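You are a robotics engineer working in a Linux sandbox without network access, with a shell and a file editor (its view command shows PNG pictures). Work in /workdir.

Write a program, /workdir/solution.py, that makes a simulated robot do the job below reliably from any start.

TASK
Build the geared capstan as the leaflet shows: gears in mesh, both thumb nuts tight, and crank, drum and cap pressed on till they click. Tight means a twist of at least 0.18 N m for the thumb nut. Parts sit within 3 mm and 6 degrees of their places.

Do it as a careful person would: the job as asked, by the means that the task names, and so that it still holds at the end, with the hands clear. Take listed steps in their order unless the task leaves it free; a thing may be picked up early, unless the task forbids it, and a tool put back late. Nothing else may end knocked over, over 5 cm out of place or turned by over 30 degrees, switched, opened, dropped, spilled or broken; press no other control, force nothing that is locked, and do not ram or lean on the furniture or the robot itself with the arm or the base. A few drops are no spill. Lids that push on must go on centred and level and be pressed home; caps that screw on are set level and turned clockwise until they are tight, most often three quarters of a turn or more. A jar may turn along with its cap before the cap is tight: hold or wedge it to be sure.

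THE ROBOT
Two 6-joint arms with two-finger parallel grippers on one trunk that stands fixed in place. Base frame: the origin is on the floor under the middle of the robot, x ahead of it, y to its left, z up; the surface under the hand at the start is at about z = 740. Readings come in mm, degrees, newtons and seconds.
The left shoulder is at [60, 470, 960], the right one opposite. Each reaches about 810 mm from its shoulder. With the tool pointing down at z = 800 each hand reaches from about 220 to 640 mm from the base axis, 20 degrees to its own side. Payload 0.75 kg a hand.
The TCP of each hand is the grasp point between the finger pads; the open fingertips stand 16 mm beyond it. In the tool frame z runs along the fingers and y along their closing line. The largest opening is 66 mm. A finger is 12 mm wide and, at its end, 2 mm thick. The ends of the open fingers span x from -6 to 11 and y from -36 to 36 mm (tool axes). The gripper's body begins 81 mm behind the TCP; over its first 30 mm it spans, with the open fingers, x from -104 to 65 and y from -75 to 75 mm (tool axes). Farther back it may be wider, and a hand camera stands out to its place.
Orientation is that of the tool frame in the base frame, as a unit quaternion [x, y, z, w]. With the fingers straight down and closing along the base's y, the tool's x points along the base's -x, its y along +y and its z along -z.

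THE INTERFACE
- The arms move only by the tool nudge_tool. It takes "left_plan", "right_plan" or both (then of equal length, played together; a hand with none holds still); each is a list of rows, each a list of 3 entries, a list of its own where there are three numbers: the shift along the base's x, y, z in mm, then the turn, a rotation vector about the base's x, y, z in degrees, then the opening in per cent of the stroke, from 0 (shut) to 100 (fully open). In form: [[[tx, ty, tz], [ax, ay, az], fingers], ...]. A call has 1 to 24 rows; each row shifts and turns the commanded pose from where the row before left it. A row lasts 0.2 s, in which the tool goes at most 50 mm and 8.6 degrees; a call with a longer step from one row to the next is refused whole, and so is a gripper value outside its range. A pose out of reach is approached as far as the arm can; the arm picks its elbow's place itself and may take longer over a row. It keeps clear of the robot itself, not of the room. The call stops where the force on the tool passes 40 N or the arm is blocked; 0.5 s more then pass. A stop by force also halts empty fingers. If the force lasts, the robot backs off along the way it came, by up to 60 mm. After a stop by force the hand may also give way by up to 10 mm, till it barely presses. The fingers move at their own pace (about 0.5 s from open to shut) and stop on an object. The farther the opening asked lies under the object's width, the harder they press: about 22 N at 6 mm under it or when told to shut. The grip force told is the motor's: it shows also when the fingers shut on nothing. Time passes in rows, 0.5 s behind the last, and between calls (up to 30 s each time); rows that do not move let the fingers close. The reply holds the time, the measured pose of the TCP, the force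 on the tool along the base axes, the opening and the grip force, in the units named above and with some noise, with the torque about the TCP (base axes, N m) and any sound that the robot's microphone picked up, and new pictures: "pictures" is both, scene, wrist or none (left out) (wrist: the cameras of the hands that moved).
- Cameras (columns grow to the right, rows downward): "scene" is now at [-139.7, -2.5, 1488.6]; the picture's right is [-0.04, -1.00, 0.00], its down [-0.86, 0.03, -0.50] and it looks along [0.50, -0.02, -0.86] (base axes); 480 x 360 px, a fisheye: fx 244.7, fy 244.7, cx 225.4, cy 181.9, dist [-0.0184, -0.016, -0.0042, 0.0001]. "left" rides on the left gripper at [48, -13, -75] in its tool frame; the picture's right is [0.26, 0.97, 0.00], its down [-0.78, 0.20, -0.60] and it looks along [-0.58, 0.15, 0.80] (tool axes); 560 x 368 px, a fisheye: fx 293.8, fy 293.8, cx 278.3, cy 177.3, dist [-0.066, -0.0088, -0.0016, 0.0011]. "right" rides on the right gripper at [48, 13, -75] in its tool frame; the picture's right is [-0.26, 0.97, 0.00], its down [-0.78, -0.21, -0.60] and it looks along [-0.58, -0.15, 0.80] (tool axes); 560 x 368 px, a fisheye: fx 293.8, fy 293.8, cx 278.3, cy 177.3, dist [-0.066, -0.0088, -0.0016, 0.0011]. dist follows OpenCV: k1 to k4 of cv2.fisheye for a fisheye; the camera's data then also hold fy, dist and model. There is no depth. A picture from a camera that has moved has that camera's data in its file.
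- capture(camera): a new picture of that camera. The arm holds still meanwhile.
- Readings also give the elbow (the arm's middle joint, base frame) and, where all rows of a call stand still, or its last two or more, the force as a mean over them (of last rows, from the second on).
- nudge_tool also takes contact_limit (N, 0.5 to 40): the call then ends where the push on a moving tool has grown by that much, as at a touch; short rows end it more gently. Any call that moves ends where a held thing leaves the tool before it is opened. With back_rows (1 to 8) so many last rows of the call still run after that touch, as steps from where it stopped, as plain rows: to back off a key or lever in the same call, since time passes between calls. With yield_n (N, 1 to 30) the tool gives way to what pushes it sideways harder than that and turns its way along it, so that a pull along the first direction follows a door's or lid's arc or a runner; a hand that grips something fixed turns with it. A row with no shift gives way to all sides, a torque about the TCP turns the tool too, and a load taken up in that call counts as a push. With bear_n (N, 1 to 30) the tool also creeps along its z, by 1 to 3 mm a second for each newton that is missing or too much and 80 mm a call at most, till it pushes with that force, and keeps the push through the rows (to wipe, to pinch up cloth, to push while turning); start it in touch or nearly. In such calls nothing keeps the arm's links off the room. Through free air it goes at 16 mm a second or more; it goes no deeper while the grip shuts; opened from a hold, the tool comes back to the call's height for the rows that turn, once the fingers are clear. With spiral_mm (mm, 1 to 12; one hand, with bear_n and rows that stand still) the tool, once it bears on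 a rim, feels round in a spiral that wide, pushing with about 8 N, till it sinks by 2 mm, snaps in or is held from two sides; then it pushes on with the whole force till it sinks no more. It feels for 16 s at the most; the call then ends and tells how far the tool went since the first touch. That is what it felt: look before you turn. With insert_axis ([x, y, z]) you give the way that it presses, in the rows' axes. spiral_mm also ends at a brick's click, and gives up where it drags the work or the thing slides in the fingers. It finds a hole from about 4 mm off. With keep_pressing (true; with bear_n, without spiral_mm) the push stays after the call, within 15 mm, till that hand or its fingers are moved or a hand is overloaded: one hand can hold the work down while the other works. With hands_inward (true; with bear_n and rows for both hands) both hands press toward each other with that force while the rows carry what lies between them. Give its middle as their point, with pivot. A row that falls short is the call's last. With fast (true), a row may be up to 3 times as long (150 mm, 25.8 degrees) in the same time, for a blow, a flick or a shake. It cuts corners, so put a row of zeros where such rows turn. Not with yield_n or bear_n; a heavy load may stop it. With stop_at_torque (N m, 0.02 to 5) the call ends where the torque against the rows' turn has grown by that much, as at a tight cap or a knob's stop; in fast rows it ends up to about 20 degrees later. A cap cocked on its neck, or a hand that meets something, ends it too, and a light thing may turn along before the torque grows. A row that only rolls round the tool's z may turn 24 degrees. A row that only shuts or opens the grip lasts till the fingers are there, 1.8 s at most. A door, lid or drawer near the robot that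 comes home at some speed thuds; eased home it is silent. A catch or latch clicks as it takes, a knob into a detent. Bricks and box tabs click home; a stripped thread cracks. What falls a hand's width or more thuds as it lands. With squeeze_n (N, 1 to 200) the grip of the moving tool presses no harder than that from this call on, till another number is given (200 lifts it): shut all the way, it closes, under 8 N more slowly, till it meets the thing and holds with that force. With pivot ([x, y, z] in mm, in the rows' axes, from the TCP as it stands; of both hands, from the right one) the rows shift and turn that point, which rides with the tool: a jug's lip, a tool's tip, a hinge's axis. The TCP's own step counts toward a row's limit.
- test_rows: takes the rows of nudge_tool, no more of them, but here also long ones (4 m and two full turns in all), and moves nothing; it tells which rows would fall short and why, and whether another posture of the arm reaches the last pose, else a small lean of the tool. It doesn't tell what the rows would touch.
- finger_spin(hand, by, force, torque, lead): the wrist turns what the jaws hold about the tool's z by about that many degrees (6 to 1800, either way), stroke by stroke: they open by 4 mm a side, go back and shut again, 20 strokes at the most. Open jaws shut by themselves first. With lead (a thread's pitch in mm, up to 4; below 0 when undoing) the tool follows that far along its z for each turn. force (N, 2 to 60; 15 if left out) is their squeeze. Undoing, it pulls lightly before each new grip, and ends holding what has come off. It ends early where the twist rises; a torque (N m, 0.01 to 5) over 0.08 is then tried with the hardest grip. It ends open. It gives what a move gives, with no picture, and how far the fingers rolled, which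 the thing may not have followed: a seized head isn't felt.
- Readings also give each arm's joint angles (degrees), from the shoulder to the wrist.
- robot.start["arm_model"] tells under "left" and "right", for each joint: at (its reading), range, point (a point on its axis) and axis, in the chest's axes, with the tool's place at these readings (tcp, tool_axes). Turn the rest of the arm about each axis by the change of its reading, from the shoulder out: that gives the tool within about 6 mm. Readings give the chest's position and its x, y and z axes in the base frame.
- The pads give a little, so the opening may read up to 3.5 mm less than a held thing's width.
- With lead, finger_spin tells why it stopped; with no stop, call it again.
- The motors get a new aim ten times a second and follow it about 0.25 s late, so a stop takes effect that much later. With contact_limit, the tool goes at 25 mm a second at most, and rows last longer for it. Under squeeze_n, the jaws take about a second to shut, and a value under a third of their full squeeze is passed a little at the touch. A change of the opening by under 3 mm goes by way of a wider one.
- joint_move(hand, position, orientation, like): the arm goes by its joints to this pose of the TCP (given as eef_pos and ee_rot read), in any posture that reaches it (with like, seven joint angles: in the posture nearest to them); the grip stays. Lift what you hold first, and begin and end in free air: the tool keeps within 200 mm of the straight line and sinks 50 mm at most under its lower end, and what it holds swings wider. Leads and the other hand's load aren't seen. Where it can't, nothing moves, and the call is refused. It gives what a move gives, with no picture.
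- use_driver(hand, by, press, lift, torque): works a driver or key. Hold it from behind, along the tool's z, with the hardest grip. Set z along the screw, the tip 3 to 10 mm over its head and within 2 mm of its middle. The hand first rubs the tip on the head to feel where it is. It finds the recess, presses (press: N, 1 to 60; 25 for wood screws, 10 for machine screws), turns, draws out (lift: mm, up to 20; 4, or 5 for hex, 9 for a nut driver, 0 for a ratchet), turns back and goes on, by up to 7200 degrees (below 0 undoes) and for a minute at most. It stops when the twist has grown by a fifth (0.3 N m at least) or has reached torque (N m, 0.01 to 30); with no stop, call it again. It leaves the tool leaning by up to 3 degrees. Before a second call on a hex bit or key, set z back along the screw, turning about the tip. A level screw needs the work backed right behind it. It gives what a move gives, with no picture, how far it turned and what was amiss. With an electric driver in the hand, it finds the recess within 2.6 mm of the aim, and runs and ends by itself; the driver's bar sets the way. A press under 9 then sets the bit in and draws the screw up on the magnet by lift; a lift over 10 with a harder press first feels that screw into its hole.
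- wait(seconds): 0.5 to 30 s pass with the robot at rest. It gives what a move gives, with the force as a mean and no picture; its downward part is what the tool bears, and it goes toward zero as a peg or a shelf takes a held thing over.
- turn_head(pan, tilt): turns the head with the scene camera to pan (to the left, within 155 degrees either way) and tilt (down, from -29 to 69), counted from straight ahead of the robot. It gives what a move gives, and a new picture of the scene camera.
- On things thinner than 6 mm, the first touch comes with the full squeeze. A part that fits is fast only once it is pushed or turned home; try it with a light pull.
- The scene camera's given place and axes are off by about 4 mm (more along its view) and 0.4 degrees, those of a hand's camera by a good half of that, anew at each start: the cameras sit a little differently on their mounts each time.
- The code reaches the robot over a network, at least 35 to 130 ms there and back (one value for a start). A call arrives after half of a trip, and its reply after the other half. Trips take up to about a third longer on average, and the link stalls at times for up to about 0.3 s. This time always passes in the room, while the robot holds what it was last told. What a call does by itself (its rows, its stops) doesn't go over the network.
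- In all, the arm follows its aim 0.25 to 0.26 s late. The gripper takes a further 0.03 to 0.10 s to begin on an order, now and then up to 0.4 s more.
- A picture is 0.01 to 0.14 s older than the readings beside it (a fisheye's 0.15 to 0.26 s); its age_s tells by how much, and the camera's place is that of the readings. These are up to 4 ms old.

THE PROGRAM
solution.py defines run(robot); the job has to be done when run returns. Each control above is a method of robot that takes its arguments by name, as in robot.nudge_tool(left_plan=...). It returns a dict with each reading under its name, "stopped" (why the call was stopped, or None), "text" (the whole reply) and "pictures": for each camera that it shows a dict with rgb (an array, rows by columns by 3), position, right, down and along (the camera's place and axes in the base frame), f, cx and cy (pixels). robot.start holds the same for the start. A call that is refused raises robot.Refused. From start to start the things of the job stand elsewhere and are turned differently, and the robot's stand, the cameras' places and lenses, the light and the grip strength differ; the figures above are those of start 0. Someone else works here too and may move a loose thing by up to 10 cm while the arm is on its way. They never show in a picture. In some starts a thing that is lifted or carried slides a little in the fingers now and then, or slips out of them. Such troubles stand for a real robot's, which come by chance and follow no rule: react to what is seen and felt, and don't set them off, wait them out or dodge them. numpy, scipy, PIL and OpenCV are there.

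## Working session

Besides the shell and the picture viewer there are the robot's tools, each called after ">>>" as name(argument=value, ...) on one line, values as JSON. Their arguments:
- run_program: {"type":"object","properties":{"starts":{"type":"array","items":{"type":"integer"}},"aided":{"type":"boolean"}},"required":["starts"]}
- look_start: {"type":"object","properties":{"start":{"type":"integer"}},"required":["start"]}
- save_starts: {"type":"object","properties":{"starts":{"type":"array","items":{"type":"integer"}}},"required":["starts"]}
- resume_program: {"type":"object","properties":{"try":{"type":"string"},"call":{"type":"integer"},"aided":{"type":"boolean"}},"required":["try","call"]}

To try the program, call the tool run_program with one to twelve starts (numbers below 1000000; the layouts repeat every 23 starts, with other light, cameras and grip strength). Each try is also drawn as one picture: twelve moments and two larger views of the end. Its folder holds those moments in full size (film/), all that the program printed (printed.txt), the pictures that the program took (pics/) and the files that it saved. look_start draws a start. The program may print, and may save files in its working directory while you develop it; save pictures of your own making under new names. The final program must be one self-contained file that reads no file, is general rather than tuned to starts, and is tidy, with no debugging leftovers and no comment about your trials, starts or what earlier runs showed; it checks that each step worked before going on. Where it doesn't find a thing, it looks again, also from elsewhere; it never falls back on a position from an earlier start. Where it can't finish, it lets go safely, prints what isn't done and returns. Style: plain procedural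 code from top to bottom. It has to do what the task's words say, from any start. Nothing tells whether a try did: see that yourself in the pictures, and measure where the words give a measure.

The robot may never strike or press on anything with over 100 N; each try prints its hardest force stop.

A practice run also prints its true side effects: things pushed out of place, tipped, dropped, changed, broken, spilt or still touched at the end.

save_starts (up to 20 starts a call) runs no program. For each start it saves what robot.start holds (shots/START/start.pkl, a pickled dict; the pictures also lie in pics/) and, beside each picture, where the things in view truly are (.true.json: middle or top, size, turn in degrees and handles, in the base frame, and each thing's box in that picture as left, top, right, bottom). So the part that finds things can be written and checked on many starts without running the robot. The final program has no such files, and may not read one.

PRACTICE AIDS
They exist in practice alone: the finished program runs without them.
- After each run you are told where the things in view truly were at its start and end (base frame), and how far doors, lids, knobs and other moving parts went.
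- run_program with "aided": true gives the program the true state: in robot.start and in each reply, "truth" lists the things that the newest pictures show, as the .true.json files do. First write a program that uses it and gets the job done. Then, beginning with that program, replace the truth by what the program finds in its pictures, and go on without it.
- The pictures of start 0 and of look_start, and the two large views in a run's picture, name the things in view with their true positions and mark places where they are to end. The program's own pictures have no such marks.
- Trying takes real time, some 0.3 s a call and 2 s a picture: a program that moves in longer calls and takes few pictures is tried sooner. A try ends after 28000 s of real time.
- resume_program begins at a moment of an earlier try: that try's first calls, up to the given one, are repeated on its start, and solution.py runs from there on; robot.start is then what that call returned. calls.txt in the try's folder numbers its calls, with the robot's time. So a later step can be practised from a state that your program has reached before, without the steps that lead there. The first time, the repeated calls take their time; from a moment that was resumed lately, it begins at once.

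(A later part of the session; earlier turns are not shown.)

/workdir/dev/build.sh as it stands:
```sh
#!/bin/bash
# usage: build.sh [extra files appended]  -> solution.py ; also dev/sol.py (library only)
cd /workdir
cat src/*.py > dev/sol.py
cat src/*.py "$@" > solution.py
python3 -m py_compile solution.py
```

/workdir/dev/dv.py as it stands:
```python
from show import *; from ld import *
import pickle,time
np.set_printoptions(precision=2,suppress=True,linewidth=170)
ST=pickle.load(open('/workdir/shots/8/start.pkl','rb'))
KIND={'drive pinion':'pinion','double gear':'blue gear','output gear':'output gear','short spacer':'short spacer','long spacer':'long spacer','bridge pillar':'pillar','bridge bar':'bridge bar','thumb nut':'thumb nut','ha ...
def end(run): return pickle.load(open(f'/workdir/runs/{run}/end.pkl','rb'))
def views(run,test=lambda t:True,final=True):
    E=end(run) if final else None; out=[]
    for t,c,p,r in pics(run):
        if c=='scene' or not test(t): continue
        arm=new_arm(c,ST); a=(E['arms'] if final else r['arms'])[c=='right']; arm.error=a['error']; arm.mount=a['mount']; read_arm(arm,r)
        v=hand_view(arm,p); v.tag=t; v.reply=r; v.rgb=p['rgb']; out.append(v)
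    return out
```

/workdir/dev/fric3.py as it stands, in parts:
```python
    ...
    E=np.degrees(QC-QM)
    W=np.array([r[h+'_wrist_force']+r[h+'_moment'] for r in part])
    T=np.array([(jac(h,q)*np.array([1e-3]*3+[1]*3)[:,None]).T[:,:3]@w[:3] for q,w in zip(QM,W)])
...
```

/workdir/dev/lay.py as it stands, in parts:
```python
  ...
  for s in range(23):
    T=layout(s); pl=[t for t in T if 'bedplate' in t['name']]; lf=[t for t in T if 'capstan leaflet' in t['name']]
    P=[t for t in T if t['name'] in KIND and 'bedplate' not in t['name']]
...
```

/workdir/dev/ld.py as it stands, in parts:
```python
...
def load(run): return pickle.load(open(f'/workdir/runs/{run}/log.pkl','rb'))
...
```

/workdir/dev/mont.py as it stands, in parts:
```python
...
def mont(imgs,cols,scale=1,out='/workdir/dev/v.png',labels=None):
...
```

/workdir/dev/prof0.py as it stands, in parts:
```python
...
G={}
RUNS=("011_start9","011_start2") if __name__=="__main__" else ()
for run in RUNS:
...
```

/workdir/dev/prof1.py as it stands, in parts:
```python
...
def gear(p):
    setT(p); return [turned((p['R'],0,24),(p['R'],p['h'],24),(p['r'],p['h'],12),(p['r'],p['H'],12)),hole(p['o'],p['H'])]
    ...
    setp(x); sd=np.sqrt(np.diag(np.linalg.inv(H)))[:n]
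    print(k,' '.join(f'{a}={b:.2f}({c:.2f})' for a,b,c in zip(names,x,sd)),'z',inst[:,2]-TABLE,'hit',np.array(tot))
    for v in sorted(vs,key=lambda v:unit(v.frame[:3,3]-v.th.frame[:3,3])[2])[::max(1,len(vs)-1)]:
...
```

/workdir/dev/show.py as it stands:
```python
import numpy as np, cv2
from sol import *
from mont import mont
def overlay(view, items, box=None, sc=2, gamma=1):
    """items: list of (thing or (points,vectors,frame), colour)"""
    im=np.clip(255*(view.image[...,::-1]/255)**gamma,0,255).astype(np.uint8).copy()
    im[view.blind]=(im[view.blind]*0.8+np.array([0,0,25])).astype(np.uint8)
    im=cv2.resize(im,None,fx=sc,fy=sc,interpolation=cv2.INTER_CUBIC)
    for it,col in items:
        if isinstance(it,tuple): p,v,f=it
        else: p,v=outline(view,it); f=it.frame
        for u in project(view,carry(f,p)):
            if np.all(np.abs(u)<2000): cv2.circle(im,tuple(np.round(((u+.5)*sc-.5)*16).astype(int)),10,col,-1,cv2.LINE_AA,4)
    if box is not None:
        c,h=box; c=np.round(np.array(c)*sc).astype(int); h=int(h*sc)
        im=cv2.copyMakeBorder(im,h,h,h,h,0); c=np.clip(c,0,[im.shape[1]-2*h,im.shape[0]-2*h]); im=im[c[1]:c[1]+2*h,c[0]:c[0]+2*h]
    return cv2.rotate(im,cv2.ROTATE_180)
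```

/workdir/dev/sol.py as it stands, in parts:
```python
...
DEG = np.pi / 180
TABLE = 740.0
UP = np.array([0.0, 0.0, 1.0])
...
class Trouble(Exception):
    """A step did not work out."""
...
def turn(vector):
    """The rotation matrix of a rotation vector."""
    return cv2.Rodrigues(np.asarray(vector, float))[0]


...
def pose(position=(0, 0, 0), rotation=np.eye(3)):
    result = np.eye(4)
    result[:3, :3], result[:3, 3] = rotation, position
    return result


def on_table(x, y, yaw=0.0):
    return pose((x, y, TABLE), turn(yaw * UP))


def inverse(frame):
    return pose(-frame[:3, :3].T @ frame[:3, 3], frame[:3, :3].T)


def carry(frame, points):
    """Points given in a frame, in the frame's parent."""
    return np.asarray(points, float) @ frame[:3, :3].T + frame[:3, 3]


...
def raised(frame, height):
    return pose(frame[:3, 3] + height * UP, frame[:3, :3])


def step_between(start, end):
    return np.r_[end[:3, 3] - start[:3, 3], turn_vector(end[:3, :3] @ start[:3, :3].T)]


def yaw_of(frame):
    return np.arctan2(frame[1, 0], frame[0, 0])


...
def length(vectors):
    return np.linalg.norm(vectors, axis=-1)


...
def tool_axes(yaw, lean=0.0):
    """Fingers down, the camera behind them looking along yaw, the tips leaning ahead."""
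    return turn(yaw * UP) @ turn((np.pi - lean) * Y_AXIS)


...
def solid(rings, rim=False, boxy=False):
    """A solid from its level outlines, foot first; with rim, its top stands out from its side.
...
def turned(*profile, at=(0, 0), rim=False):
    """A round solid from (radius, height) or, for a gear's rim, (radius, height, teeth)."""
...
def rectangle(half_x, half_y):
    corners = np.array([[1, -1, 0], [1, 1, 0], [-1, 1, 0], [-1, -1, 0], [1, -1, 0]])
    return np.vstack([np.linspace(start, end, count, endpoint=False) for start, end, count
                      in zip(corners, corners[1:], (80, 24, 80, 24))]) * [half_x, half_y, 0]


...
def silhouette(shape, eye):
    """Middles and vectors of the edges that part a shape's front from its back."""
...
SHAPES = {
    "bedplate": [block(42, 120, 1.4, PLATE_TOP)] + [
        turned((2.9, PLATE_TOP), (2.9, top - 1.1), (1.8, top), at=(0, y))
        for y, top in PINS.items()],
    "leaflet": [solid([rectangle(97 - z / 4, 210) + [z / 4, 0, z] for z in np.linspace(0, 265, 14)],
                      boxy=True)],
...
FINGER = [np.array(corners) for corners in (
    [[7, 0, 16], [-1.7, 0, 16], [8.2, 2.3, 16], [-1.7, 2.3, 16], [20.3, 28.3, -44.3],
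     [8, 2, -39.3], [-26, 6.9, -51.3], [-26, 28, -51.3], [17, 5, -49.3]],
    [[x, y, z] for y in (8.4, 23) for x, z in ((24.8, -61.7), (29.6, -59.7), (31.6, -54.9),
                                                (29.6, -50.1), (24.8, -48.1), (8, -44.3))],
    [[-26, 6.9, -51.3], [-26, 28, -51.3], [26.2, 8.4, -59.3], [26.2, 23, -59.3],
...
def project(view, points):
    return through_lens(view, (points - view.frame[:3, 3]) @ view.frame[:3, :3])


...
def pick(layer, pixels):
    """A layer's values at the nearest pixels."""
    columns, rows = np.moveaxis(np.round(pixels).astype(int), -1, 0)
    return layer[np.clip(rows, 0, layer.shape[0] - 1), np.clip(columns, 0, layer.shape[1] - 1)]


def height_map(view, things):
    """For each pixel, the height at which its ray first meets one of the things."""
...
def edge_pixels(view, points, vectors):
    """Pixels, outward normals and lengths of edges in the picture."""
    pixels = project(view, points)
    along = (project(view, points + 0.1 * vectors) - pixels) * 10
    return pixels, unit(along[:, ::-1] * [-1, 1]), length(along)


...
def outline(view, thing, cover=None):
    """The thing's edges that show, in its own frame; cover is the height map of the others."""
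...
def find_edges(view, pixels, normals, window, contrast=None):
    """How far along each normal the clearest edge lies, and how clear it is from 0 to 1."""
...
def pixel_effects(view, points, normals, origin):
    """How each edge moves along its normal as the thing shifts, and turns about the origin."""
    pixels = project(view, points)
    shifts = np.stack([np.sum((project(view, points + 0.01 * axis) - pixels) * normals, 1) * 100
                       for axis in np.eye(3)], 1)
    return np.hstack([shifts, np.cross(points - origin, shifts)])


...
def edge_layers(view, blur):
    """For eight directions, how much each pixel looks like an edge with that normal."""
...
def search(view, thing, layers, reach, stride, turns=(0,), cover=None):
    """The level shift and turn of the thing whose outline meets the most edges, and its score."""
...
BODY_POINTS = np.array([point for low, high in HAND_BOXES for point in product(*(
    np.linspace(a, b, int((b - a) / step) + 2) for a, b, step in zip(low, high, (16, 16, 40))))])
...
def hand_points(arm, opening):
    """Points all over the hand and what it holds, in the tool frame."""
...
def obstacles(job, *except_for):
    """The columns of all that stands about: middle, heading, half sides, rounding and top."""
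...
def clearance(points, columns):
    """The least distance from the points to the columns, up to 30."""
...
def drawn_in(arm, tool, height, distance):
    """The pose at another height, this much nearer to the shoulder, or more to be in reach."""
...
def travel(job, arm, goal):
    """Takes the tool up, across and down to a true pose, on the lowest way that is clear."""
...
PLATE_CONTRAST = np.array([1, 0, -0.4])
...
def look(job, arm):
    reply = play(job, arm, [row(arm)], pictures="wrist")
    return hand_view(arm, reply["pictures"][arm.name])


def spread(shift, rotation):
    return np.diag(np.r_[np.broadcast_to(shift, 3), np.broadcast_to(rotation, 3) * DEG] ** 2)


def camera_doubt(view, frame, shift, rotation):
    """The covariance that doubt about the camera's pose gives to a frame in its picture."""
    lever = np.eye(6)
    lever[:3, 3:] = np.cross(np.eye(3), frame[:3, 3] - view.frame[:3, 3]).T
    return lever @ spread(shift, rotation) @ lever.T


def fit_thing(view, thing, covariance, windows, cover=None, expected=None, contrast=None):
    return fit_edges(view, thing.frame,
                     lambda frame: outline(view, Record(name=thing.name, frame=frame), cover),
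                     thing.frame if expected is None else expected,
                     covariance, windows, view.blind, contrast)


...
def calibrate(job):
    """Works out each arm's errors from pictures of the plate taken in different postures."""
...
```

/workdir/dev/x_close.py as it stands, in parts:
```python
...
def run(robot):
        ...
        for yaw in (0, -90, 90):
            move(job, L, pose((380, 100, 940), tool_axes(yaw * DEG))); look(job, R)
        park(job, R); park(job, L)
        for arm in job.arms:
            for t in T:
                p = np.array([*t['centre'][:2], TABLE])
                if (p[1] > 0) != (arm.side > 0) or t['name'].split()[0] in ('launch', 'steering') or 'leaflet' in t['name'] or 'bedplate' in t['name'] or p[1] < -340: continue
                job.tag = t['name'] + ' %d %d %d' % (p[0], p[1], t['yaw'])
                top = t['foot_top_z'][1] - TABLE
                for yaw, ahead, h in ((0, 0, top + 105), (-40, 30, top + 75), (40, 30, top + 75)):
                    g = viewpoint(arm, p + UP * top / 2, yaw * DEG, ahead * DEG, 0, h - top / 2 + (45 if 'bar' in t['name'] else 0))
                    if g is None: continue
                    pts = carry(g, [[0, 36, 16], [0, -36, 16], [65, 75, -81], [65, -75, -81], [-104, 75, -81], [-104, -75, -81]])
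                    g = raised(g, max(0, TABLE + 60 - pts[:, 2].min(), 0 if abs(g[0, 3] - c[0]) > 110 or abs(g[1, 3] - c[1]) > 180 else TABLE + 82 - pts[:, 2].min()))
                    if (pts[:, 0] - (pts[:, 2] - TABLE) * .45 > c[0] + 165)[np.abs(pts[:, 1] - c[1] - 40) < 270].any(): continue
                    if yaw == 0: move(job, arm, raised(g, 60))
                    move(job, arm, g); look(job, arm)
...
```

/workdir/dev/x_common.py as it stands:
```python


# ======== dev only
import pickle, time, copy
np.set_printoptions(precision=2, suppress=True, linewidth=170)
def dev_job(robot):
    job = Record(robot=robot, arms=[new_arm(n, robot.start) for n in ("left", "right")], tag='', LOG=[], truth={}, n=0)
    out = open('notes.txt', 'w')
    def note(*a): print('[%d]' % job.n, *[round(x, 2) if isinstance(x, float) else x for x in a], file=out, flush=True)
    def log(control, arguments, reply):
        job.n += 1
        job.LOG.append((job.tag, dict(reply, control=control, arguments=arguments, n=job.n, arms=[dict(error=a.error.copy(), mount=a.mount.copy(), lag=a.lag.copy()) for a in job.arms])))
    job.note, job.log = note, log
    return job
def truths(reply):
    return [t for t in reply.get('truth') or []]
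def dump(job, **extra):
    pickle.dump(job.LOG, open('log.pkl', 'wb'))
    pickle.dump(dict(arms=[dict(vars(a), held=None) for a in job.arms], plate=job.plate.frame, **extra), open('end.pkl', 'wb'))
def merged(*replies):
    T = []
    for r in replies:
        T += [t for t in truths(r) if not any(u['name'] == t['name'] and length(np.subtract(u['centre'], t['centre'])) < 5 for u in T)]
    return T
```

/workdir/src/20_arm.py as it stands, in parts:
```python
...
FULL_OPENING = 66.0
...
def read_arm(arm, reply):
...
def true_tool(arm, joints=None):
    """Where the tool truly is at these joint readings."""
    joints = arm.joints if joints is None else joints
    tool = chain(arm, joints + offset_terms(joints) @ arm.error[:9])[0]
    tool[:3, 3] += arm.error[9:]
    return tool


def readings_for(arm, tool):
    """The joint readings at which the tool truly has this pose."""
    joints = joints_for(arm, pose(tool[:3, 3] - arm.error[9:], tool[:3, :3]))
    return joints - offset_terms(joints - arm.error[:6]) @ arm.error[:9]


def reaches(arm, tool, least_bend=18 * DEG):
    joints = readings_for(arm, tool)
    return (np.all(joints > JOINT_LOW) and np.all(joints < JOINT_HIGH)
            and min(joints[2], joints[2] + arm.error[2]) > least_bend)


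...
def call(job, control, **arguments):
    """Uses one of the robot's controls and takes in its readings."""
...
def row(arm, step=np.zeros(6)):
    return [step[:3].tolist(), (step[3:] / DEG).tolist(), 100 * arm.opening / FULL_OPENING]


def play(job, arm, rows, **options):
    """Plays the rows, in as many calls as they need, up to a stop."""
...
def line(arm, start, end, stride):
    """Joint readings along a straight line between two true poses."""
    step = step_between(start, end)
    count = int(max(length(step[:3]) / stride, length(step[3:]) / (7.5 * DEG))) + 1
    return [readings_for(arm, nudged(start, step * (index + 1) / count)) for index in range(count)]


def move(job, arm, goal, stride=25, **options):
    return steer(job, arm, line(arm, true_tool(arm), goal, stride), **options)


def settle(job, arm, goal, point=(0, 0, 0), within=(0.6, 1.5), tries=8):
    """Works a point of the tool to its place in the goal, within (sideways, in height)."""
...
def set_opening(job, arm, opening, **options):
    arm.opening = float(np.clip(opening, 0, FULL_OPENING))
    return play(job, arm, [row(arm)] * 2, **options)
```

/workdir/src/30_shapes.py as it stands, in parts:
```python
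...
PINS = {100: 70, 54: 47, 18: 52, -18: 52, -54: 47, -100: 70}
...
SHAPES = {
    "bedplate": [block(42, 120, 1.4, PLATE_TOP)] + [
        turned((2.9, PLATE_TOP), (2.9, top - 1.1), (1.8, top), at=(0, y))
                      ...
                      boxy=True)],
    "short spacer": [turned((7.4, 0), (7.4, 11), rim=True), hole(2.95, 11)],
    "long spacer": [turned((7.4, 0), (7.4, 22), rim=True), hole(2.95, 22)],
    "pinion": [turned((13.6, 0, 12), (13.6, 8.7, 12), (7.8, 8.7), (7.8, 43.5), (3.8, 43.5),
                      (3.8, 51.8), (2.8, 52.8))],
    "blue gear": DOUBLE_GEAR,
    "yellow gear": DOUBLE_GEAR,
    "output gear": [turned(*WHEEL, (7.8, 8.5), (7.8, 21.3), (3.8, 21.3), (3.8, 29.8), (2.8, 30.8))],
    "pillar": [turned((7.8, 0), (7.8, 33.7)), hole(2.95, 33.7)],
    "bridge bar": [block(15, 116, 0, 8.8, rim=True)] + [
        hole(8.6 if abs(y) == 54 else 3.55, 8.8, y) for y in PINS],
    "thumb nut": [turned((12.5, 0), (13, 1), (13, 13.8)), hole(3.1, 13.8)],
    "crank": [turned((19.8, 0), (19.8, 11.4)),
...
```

```bash
cd /workdir; cat > src/60_measure.py <<'E'


# ---------------------------------------------------------------- measuring things

# For things that are not round: the turn after which they look the same, and a step to search by.
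SYMMETRY = {"pinion": (30, 3), "blue gear": (30, 2.5), "yellow gear": (30, 2.5),
            "output gear": (15, 2.5), "crank": (360, 12), "bridge bar": (180, 1.5)}


def turns_of(thing):
    period, step = SYMMETRY.get(thing.name, (1, 1))
    return np.arange(-(period // step // 2), period / step / 2) * step * DEG


def cover_for(job, view, thing):
    """The height map of the other things that may hide some of this one."""
    others = [other for other in job.things if other is not thing and other.frame is not None
              and length(other.frame[:2, 3] - thing.frame[:2, 3]) < 200]
    return height_map(view, others)


def locate(job, view, thing, reach):
    """Measures a thing that stands on the table within reach of where it is thought to be."""
    cover = cover_for(job, view, thing)
    guess = Record(name=thing.name, frame=on_table(*thing.frame[:2, 3], yaw_of(thing.frame)))
    turns = turns_of(thing)
    if thing.name == "bridge bar":
        turns = turns[np.abs(turns) < 7 * DEG]
    if reach > 8:
        guess.frame = search(view, guess, edge_layers(view, 2), reach, 2, turns[::2], cover)[1]
    guess.frame = search(view, guess, edge_layers(view, 1), min(reach, 4), 1, turns, cover)[1]
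    return fit_thing(view, guess, spread((4, 4, 0.8), (0.3, 0.3, 4)), (4, 2.5, 1.5), cover)


def measure_held(job, view):
    """Measures how the part sits between the fingers, which centre it along their closing line."""
    arm = view.arm
    part, tool = arm.held, true_tool(arm)
    axes = np.kron(np.eye(2), tool[:3, :3])
    lever = np.eye(6)
    lever[:3, 3:] = np.cross(np.eye(3), part.frame[:3, 3] - carry(tool, [1, 0, 10])).T
    doubt = lever @ axes @ spread((1.5, 0.3, 1.5), (0.7, 3, 4)) @ axes.T @ lever.T
    return fit_thing(view, part, doubt, (8, 5, 3, 2, 1.5))


def measure_plate(job, view):
    """Measures the plate from close by, where the arm's last errors then cancel out."""
    plate = job.plate
    cover = cover_for(job, view, plate)
    doubt = camera_doubt(view, plate.frame, 1, 0.25) + spread((1.5, 1.5, 0), (0, 0, 0.5))
    guess = Record(name=plate.name, frame=fit_thing(view, plate, doubt, (10, 5), cover,
                                                    contrast=PLATE_CONTRAST).frame)
    return fit_thing(view, guess, doubt, (2.5, 1.5), cover, expected=plate.frame)
E
cat > src/70_handling.py <<'E'


# ---------------------------------------------------------------- picking up and setting down

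# Each part's width at the grip, and the heights of the grip's middle and of the fingertips.
GRIPS = {"short spacer": (15, 7, 2.5), "long spacer": (15, 13, 5), "pillar": (16, 22, 12),
         "pinion": (15.6, 32, 20), "blue gear": (26.6, 16, 11), "yellow gear": (26.6, 16, 11),
         "output gear": (15.6, 16, 11), "bridge bar": (30, 5.5, 2), "thumb nut": (26, 8, 2.5),
         "crank": (40, 7, 2), "drum": (33.7, 34, 20), "cap": (22, 4, 1.5)}
HOVER = 42.0


def opening_for(part):
    return min(GRIPS[part.name][0] + 20, FULL_OPENING)


def grasp_pose(part, yaw, lean):
    _, middle, tips = GRIPS[part.name]
    axes = tool_axes(yaw, lean)
    pad = [0 if part.name == "thumb nut" else 1.5, 0, 16 - middle + tips]
    tool = pose(part.frame[:3, 3] + middle * UP - axes @ pad, axes)
    lowest = carry(tool, FINGER[0][:4])[:, 2].min()
    return raised(tool, max(part.frame[2, 3] + tips - lowest, 0))


def grasp_yaws(part):
    """The pads lie along the bar, and on two teeth each of a small gear."""
    if part.name == "bridge bar":
        return yaw_of(part.frame) + np.array([90, 270]) * DEG
    if part.name in ("blue gear", "yellow gear"):
        return yaw_of(part.frame) + np.arange(15, 360, 30) * DEG
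    return np.arange(0, 360, 10) * DEG


def above(arm, tool, height=HOVER):
    return drawn_in(arm, tool, tool[2, 3] + height, 0)


def plan_grasp(job, arm, part, most_lean, near=None):
    """The best grasp in reach: upright if it can be, clear of others, the wrist little rolled."""
    columns, points = obstacles(job, part), hand_points(arm, opening_for(part))
    options = []
    for yaw in grasp_yaws(part):
        for lean in np.arange(0, most_lean + 1e-6, 4 * DEG):
            tool = grasp_pose(part, yaw, lean)
            if not reaches(arm, tool):
                continue
            room = min(clearance(carry(stop, points), columns)
                       for stop in (tool, above(arm, tool, 20), above(arm, tool)))
            if room > 2 and carry(tool, BODY_POINTS)[:, 2].min() > TABLE + 5:
                joints = readings_for(arm, tool)
                cost = (lean / DEG + 3 * (14 - min(room, 14)) + 3 * abs(joints[5] + 0.7 * arm.side)
                        + 0.3 * max(0, 45 - joints[2] / DEG) + max(0, joints[1] / DEG - 77) * 2)
                if near is not None:
                    cost += length(step_between(near, tool)[3:]) / DEG
                options.append((cost, tool))
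    return min(options, key=lambda option: option[0]) if options else (np.inf, None)


def pick_up(job, arm, part, most_lean=0.0):
    """Measures the part from above and from between the fingers, grips it and lifts it."""
    arm.opening, tool = opening_for(part), None
    for reach in (16, 6, 6):
        before, tool = tool, plan_grasp(job, arm, part, most_lean, tool)[1]
        if tool is None:
            raise Trouble(f"the {arm.name} hand has no way to grip the {part.name}")
        if before is not None and length(step_between(before, tool)[:3]) < 6:
            break
        travel(job, arm, above(arm, tool))
        fit = locate(job, look(job, arm), part, reach)
        job.note("hover", part.name, fit.found, step_between(part.frame, fit.frame)[:3])
        part.frame = fit.frame
    move(job, arm, above(arm, tool, 20))
    move(job, arm, tool, 10)
    settle(job, arm, tool, within=(0.9, 0.8))
    fit = locate(job, look(job, arm), part, 2)
    job.note("at grasp", part.name, fit.found, step_between(part.frame, fit.frame)[:3], step_between(tool, true_tool(arm)) / np.r_[1, 1, 1, DEG, DEG, DEG])
    part.frame = fit.frame
    set_opening(job, arm, 0)
    job.note("width", arm.width)
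    if abs(arm.width + 1.5 - GRIPS[part.name][0]) > 4:
        raise Trouble(f"the fingers did not close on the {part.name}")
    arm.held, arm.grip = part, inverse(true_tool(arm)) @ part.frame
    arm.grip[1, 3] -= carry(arm.grip, GRIPS[part.name][1] * UP)[1]
    move(job, arm, above(arm, true_tool(arm), 30), 10)


def let_go(job, arm, rise=HOVER):
    part, arm.held = arm.held, None
    set_opening(job, arm, GRIPS[part.name][0] + 12)
    move(job, arm, above(arm, true_tool(arm), rise), 12)
E
cat >> dev/x_common.py <<'E'
KIND={'drive pinion':'pinion','double gear':'blue gear','output gear':'output gear','short spacer':'short spacer','long spacer':'long spacer','bridge pillar':'pillar','bridge bar':'bridge bar','thumb nut':'thumb nut','hand crank':'crank','capstan drum':'drum','drum cap':'cap','capstan bedplate':'bedplate','capstan leaflet':'leaflet'}
D6 = np.r_[1, 1, 1, DEG, DEG, DEG]
def checkpoint(job):
    state = {k: v for k, v in vars(job).items() if k not in ('robot', 'note', 'log', 'LOG')}
    pickle.dump(state, open('state_%d.pkl' % job.n, 'wb')); job.note('checkpoint')
def restore(robot, path):
    job = dev_job(robot); vars(job).update(pickle.load(open(path, 'rb')))
    for arm in job.arms: read_arm(arm, robot.start)
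    return job
def aided_start(robot):
    job = dev_job(robot); job.things, job.clutter = [], []
    for arm in job.arms:
        arm.lag = readings_for(arm, raised(true_tool(arm), 8)) - arm.joints
        move(job, arm, pose(arm.shoulder + [210, -30 * arm.side, 70], tool_axes(0)), 35)
    job.tag = 'scene'
    r = play(job, job.arms[0], [row(job.arms[0])], pictures='scene')
    T = job.T = merged(robot.start, r); n = 0
    for t in T:
        if t['name'] in KIND:
            k = KIND[t['name']]
            if k == 'blue gear':
                n += 1; k = k if n == 1 else 'yellow gear'
            job.things.append(Record(name=k, frame=on_table(*t['centre'][:2], (t['yaw'] + 90) * DEG), seat=None))
        else: job.clutter.append((*t['centre'][:2], np.hypot(*t['size'][:2]) / 2, t['size'][2]))
    job.plate = named(job, 'bedplate')[0]
    if not named(job, 'leaflet'): job.things.append(Record(name='leaflet', frame=job.plate.frame @ pose((275, 40, 0))))
    job.tag = 'cal'
    calibrate(job)
    checkpoint(job)
    return job
def named(job, name): return [t for t in job.things if t.name == name]
def true_of(reply, part):
    c = [t for t in truths(reply) if KIND.get(t['name']) == part.name.replace('yellow', 'blue')]
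    t = min(c, key=lambda t: length(t['centre'][:2] - part.frame[:2, 3])) if c else None
    return t and (t['centre'], t['foot_top_z'], t['tilt'], t['yaw'])
def say(job, arm, reply, what, target=None):
    t = true_tool(arm)
    job.note(what, 'foot' if target is not None else 'tcp', (carry(inverse(target), (t @ arm.grip)[:3, 3]) if target is not None else t[:3, 3]), 'F', reply[arm.name + '_wrist_force'], 'w', arm.width, reply['stopped'] or '')
E
cat > dev/x_ins.py <<'E'
def line_up(job, arm, part, y, top):
    pin = lambda: job.plate.frame @ pose((0, y, top))
    def goal(h):
        g = pose(carry(pin(), h * UP), job.plate.frame[:3, :3] @ turn((yaw_of(part.frame) - yaw_of(true_tool(arm)) + 90 * DEG) * UP))
        return g @ inverse(arm.grip)
    travel(job, arm, goal(22))
    view = look(job, arm); f = measure_held(job, view); g = inverse(true_tool(arm)) @ f.frame
    job.note('held', f.found, step_between(arm.grip, g) / D6); arm.grip = g; part.frame = f.frame
    f = measure_plate(job, view); job.note('plate', f.found, f.extent, step_between(job.plate.frame, f.frame) / D6); job.plate.frame = f.frame
    g = goal(3)
    move(job, arm, g, 8); n = job.n
    ok = settle(job, arm, g, arm.grip[:3, 3], (0.5, 1.5)); say(job, arm, job.LOG[-1][1], 'settled %s in %d' % (ok, job.n - n), pin())
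    return g, pin()
def run(robot):
    job = aided_start(robot); L = job.arms[0]
    try:
        for name, y, seat in (('short spacer', -18, 10), ('long spacer', -54, 10), ('pinion', 54, 10), ('blue gear', 18, 10), ('pillar', 100, 10)):
            job.tag = name
            part = min(named(job, name), key=lambda t: length(t.frame[:3, 3] - L.shoulder))
            if plan_grasp(job, L, part, 0)[1] is None: job.note('skip', name); continue
            pick_up(job, L, part)
            g, pin = line_up(job, L, part, y, PINS[y]); checkpoint(job)
            r = look(job, L)
            depth = PINS[y] - seat
            for d in (3, 6, 9, 15, 25, depth + 3):
                r = move(job, L, raised(g, -d), 3, touching=True); say(job, L, r, 'down %d' % d, pin)
                if carry(inverse(pin), part.frame[:3, 3])[2] > 3 - d + 5: break
            look(job, L); job.note(true_of(job.LOG[-1][1], part))
            if d < 20:
                r = call(job, 'nudge_tool', left_plan=[row(L)] * 3, bear_n=8, spiral_mm=4); say(job, L, r, 'spiral', pin); job.note(r['text'][-600:])
            let_go(job, L)
            look(job, L); job.note(true_of(job.LOG[-1][1], part))
    finally:
        dump(job)
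E
dev/build.sh dev/x_common.py dev/x_ins.py
```

```text
(no output)
```

>>> run_program(starts=[0], aided=true)

```text
start 0: the program ran to its end; ended at 205 s after 123 calls; force stops 0; side effects: none; picture: runs/012_start0/film.png
truly, at the start (base frame, mm): drive pinion middle [499.0, 296.0, 766.0], turned 101.0 degrees; double gear middle [560.0, 74.0, 750.0], turned -122.0 degrees; double gear middle [338.0, -184.0, 750.0], turned -10.0 degrees; output gear middle [654.0, -129.0, 755.0], turned -44.0 degrees; short spacer middle [427.0, 482.0, 745.0], turned 41.0 degrees; long spacer middle [592.0, 168.0, 751.0], turned -11.0 degrees; bridge pillar middle [531.0, 165.0, 757.0], turned 109.0 degrees; bridge pillar middle [420.0, 258.0, 757.0], turned 25.0 degrees; bridge bar middle [290.0, 131.0, 744.0], turned -64.0 degrees; thumb nut middle [501.0, -101.0, 747.0], turned 5.0 degrees; thumb nut middle [390.0, -53.0, 747.0], turned 23.0 degrees; hand crank middle [557.0, -9.0, 754.0], turned 88.0 degrees; capstan drum middle [427.0, -213.0, 763.0], turned -134.0 degrees; drum cap middle [281.0, -68.0, 748.0], turned -72.0 degrees; capstan bedplate middle [445.0, 100.0, 775.0], turned -90.0 degrees; capstan leaflet middle [724.0, 166.0, 873.0], turned -87.0 degrees
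truly, at the end (base frame, mm): drive pinion middle [445.0, 154.0, 778.0], turned -12.0 degrees; double gear middle [560.0, 74.0, 750.0], turned -122.0 degrees; double gear middle [338.0, -184.0, 750.0], turned -10.0 degrees; output gear middle [654.0, -129.0, 755.0], turned -44.0 degrees; short spacer middle [445.0, 82.0, 757.0], turned -89.0 degrees; long spacer middle [592.0, 168.0, 751.0], turned -11.0 degrees; bridge pillar middle [531.0, 165.0, 757.0], turned 109.0 degrees; bridge pillar middle [445.0, 200.0, 769.0], turned -32.0 degrees; bridge bar middle [290.0, 131.0, 744.0], turned -64.0 degrees; thumb nut middle [501.0, -101.0, 747.0], turned 5.0 degrees; thumb nut middle [390.0, -53.0, 747.0], turned 23.0 degrees; hand crank middle [557.0, -9.0, 754.0], turned 88.0 degrees; capstan drum middle [427.0, -213.0, 763.0], turned -134.0 degrees; drum cap middle [281.0, -68.0, 748.0], turned -72.0 degrees; capstan bedplate middle [445.0, 100.0, 775.0], turned -90.0 degrees; capstan leaflet middle [724.0, 166.0, 873.0], turned -87.0 degrees
```

```bash
cd /workdir; grep -v ' cal ' runs/012_start0/notes.txt | cut -c1-220; cd dev; cat > a.py <<'E'
from dv import *
V=views('012_start0',lambda t:t in('short spacer','pinion','pillar'))
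mont([bgr(dict(rgb=v.rgb))[100:368,110:450] for v in V],6,.9,labels=[v.reply['n'] for v in V])
E
python3 a.py
```

```text
[33] checkpoint
[35] hover short spacer 0.89 [-2.71 -1.24 -0.02]
[41] at grasp short spacer 0.78 [ 0.04 -0.2  -0.  ] [-0.3   0.16 -0.53 -0.23  0.06  0.42]
[42] width 13.7
[46] held 0.8 [-0.99 -0.11  0.74 -0.1   2.24 -0.19]
[46] plate 0.91 553.15 [ 0.16 -0.76 -0.75 -0.02  0.04  0.05]
[55] settled False in 8 foot [-0.78  0.18  2.48] F [3.8, -3.4, 2.0] w 13.7 
[55] checkpoint
[57] down 3 foot [ 1.39 -0.09  1.89] F [-10.6, 11.0, 1.4] w 13.7 
[58] down 6 foot [ 0.22 -0.48 -1.62] F [2.2, -1.4, 2.5] w 13.7 
[59] down 9 foot [-0.23 -0.27 -3.91] F [-5.2, 5.4, 3.8] w 13.7 
[60] down 15 foot [ -0.56   0.06 -10.89] F [-5.9, 4.9, 2.5] w 13.7 
[61] down 25 foot [ -0.37  -0.13 -20.18] F [-0.1, 0.2, 3.3] w 13.7 
[62] down 45 foot [ -0.24  -0.08 -38.66] F [0.4, -0.4, 3.0] w 13.7 
[63] ([445.0, 82.0, 759.0], [753.0, 765.0], 2, -89.0)
[66] ([445.0, 82.0, 757.0], [752.0, 763.0], 0, -89.0)
[66] skip long spacer
[69] hover pinion 0.87 [-2.12  0.43  0.03]
[75] at grasp pinion 0.89 [-0.05 -0.11  0.25] [ 1.02 -0.2   0.26 -0.16 -0.3  -0.27]
[76] width 14.9
[80] held 0.81 [-0.4  -0.21 -0.45  0.06 -0.02  0.96]
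[80] plate 0.92 464.74 [-0.72  0.01  0.38  0.03  0.01 -0.12]
[89] settled False in 8 foot [0.24 0.04 3.02] F [4.0, -4.0, 1.7] w 14.9 
[89] checkpoint
[91] down 3 foot [ 1.15 -0.66  1.81] F [-9.5, 7.0, 0.8] w 14.9 
[92] down 6 foot [ 2.19 -1.23  0.6 ] F [3.4, -3.2, 6.6] w 14.9 
[93] down 9 foot [ 2.83 -1.89  0.29] F [2.4, -3.0, 10.4] w 14.6 
[94] ([447.0, 152.0, 814.0], [788.0, 841.0], 0, -11.0)
[95] spiral foot [  0.5   -0.73 -36.09] F [-2.5, 1.5, 0.8] w 14.6 stopped in row 3 (left hand): it sank and bears again, or is held from two sides; the commanded pose is now the measured one
[95]  -0.8, -0.3]
right_mean force: [0.53, 0.31, 0.02]
right_moment: [0.01, 0.03, -0.06]
right_width: 66.0
right_grip_force: 0.1
right_joint angles: [9.1, -29.3, 0.0, 119.7, -0.6, 88.5, 9.5]
right_elbow: [-33.8, -484.9, 1251.1]
left joints allow a turn about the tool's z of: [120.0, -220.0]
the left tool went since the first touch: [-2.8, 2.2, -36.4]
chest position: [0.0, -0.1, 960.1]
chest axes: [[1.0, 0.0, 0.0], [0.0, 1.0, 0.0], [0.0, 0.0, 1.0]]
head pan, tilt: [-2.1, 59.9]
stopped in row 3 (left hand): it sank and bears again, or is held from two sides; the commanded pose is now the measured one
[98] ([445.0, 154.0, 778.0], [752.0, 805.0], 0, -12.0)
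[98] skip blue gear
[100] hover pillar 1.0 [-2.24  1.04  0.04]
[105] at grasp pillar 0.91 [-0.33 -0.09  0.09] [ 0.35 -0.53 -0.46 -0.29  0.01  0.08]
[106] width 14.9
[109] held 0.68 [-0.34 -0.19 -0.27 -0.01 -0.22 -1.02]
[109] plate 0.81 577.76 [ 0.07 -0.26  0.34  0.06 -0.13  0.07]
[114] settled True in 4 foot [-0.41  0.05  3.5 ] F [-6.9, 4.1, -2.2] w 14.9 
[114] checkpoint
[116] down 3 foot [-0.03  0.11  1.4 ] F [3.2, -1.0, 3.0] w 14.9 
[117] down 6 foot [ 1.52 -0.58  0.58] F [-8.2, 5.1, 1.5] w 14.9 
[118] down 9 foot [ 3.01 -1.91 -0.23] F [-3.1, 2.7, 6.5] w 14.9 
[119] ([448.0, 197.0, 827.0], [810.0, 844.0], 1, -35.0)
[120] spiral foot [  0.32   0.56 -58.61] F [1.5, -0.7, 0.7] w 14.9 stopped in row 3 (left hand): it sank and bears again, or is held from two sides; the commanded pose is now the measured one
[120]  0.1]
right_mean force: [0.09, 0.1, 0.04]
right_moment: [0.04, 0.03, -0.01]
right_width: 66.0
right_grip_force: 0.0
right_joint angles: [9.1, -29.3, 0.0, 119.7, -0.6, 88.5, 9.5]
right_elbow: [-33.8, -484.9, 1251.1]
left joints allow a turn about the tool's z of: [120.0, -230.0]
the left tool went since the first touch: [-4.1, 3.6, -58.6]
chest position: [-0.1, -0.1, 960.1]
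chest axes: [[1.0, 0.0, 0.0001], [0.0, 1.0, 0.0], [-0.0001, 0.0, 1.0]]
head pan, tilt: [-2.1, 59.9]
stopped in row 3 (left hand): it sank and bears again, or is held from two sides; the commanded pose is now the measured one
[123] ([445.0, 200.0, 769.0], [752.0, 786.0], 0, -32.0)
```

View /workdir/dev/v.png

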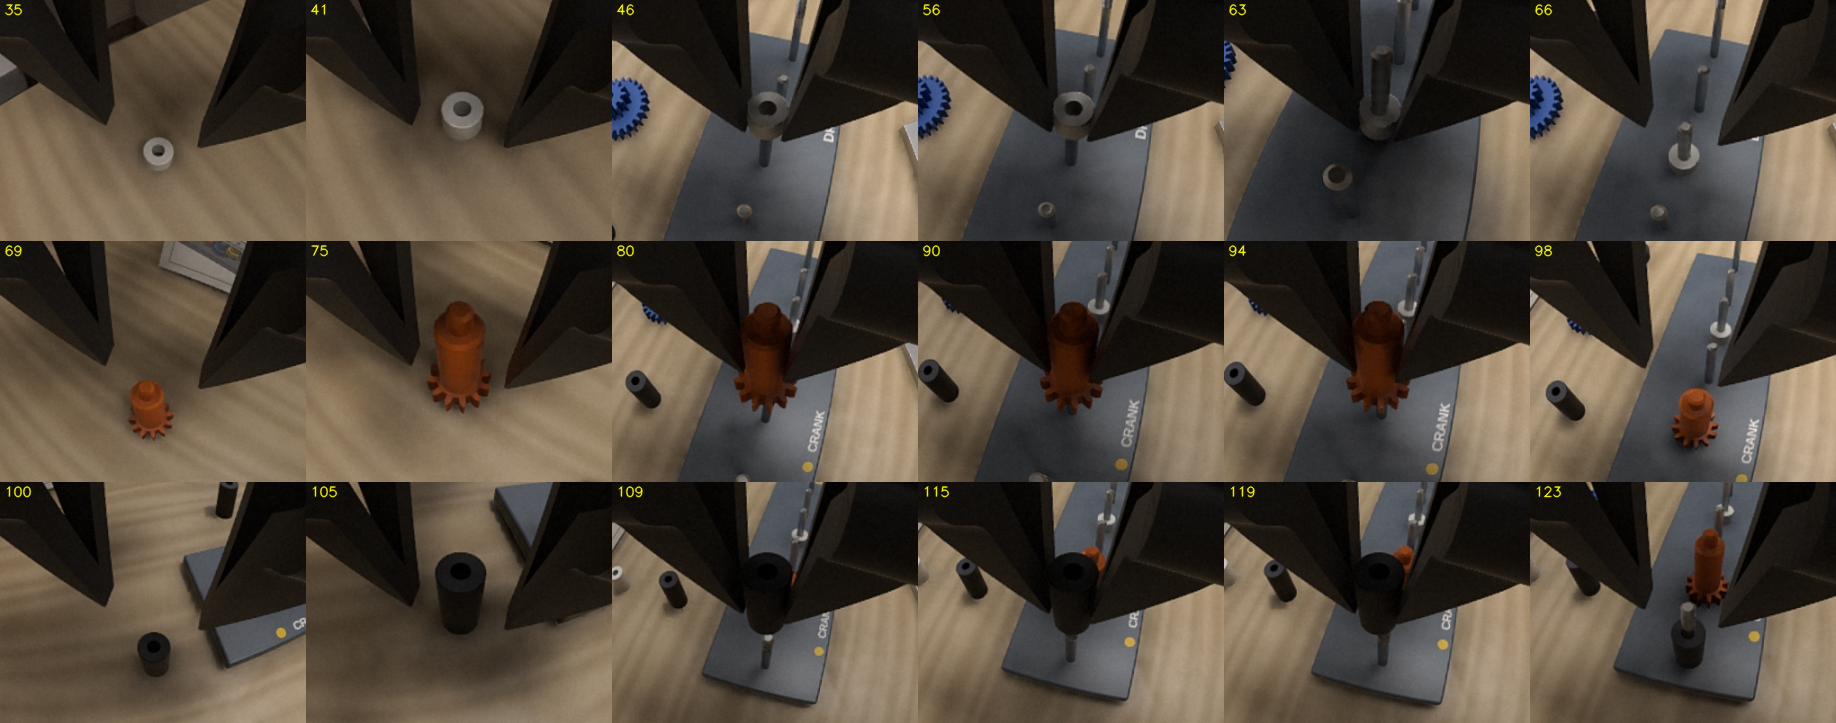

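```bash
cd /workdir; sed -n '93,97p;118,122p' runs/012_start0/calls.txt | cut -c1-200; ls runs/007_start9/film; cd dev; cat > prof2.py <<'E'
import sol,sys
from dv import *
def make(p):
    rings=[rectangle(p['x']-i,p['y']-i)+[0,0,z] for i,z in ((0,p['z0']),(0,p['z1']),(p['b'],12))]
    return [solid(rings,boxy=True)]+[turned((p['r'],12),(p['r'],p['h%d'%abs(y)]-1.1),(p['r']-p['c'],p['h%d'%abs(y)]),at=(0,np.sign(y)*p['y%d'%abs(y)])) for y in PINS]
p0=dict(x=42,y=120,z0=1.5,z1=10.3,b=1.5,r=2.9,c=1.1,h100=70.5,h54=47.5,h18=52.5,y100=100,y54=54,y18=18); sg=dict(x=.1,y=.1)
k='bedplate'; names=list(p0); x0=np.array([p0[n] for n in names],float); sig=np.array([sg.get(n,1.5) for n in names]); x=x0.copy(); n=len(x)
def setp(x): SHAPES[k]=make(dict(zip(names,x)))
setp(x); vs=[]
for run in ('011_start9','011_start2','009_start0'):
    for v in views(run,lambda t:t=='cal'):
        v.th=Record(name=k,frame=end(run)['plate']); v.th.frame=fit_thing(v,v.th,spread(3,1),(6,3,2)).frame; vs.append(v)
for it,win in enumerate((3,2,2,1.5,1.5)):
    H=np.diag(1/sig**2); g=(x0-x)/sig**2; obs=[]; setp(x); tot=[]
    for v in vs:
        v.th.frame=fit_thing(v,v.th,spread(3,1),(2,)).frame
        pts,vec=outline(v,v.th); P=carry(v.th.frame,pts); u,nn,ln=edge_pixels(v,P,vec@v.th.frame[:3,:3].T)
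        off,cl=find_edges(v,u,nn,win); fr=~pick(v.blind,u); w=cl*fr*np.minimum(ln,6)/6/.35**2/(1+(off/max(.5,win*.3))**2)**2
        obs.append((pts,0,u,nn,off,w,pixel_effects(v,P,nn,v.th.frame[:3,3]),np.zeros((len(u),n)))); tot.append(np.average(np.abs(off)+(cl==0)<.4,weights=ln*fr))
    for j in range(n):
        xx=x.copy(); xx[j]+=.02; setp(xx)
        for v,o in zip(vs,obs):
            q,qv=silhouette(SHAPES[k],carry(inverse(v.th.frame),v.frame[:3,3])); dist,i=cKDTree(q).query(o[0])
            o[7][:,j]=np.where(dist<.1,((project(v,carry(v.th.frame,q[i]))-o[2])*o[3]).sum(1)/.02,0)
    for o in obs:
        J=np.c_[o[7],o[6],np.ones(len(o[4]))]; A=J.T*o[5]@J; b=J.T@(o[5]*o[4]); D=A[n:,n:]+np.diag([1e-2]*3+[100]*3+[50]); K=np.linalg.solve(D,A[n:,:n]).T
        H+=A[:n,:n]-K@A[n:,:n]; g+=b[:n]-K@b[n:]
    x+=np.linalg.solve(H,g); sd=np.sqrt(np.diag(np.linalg.inv(H)))
    print(' '.join(f'{a}={b:.2f}({c:.2f})' for a,b,c in zip(names,x,sd)),np.mean(tot).round(3))
E
python3 prof2.py
```

```text
93 144.8 s nudge_tool
94 145.6 s nudge_tool
95 157.1 s nudge_tool
96 158.2 s nudge_tool
97 159.6 s nudge_tool
118 185.0 s nudge_tool
119 185.8 s nudge_tool
120 201.5 s nudge_tool
121 202.7 s nudge_tool
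122 204.1 s nudge_tool
00_0s.png
01_0s.png
02_6s.png
03_6s.png
04_6s.png
05_12s.png
06_12s.png
07_18s.png
08_18s.png
09_18s.png
10_22s.png
11_22s.png
x=41.96(0.04) y=120.01(0.09) z0=2.73(0.10) z1=10.30(0.11) b=1.51(0.08) r=2.83(0.02) c=0.97(0.16) h100=70.02(0.15) h54=47.48(0.11) h18=52.48(0.11) y100=100.12(0.09) y54=54.08(0.05) y18=18.02(0.02) 0.622
x=41.97(0.04) y=120.01(0.09) z0=3.14(0.11) z1=10.24(0.12) b=1.59(0.08) r=2.82(0.02) c=0.81(0.13) h100=69.76(0.15) h54=47.45(0.11) h18=52.46(0.11) y100=100.11(0.09) y54=54.07(0.05) y18=18.02(0.02) 0.735
x=41.97(0.04) y=120.01(0.09) z0=3.33(0.10) z1=10.21(0.11) b=1.65(0.09) r=2.81(0.02) c=0.64(0.10) h100=69.47(0.14) h54=47.33(0.12) h18=52.36(0.12) y100=100.08(0.09) y54=54.05(0.05) y18=18.01(0.02) 0.747
x=41.97(0.04) y=120.01(0.09) z0=3.41(0.11) z1=10.18(0.11) b=1.73(0.09) r=2.81(0.02) c=0.57(0.10) h100=69.27(0.14) h54=47.23(0.14) h18=52.28(0.13) y100=100.06(0.09) y54=54.04(0.05) y18=18.01(0.03) 0.752
x=41.97(0.04) y=120.01(0.09) z0=3.43(0.11) z1=10.23(0.10) b=1.76(0.10) r=2.81(0.02) c=0.52(0.09) h100=69.14(0.15) h54=47.16(0.14) h18=52.25(0.13) y100=100.05(0.09) y54=54.04(0.05) y18=18.01(0.03) 0.752
```

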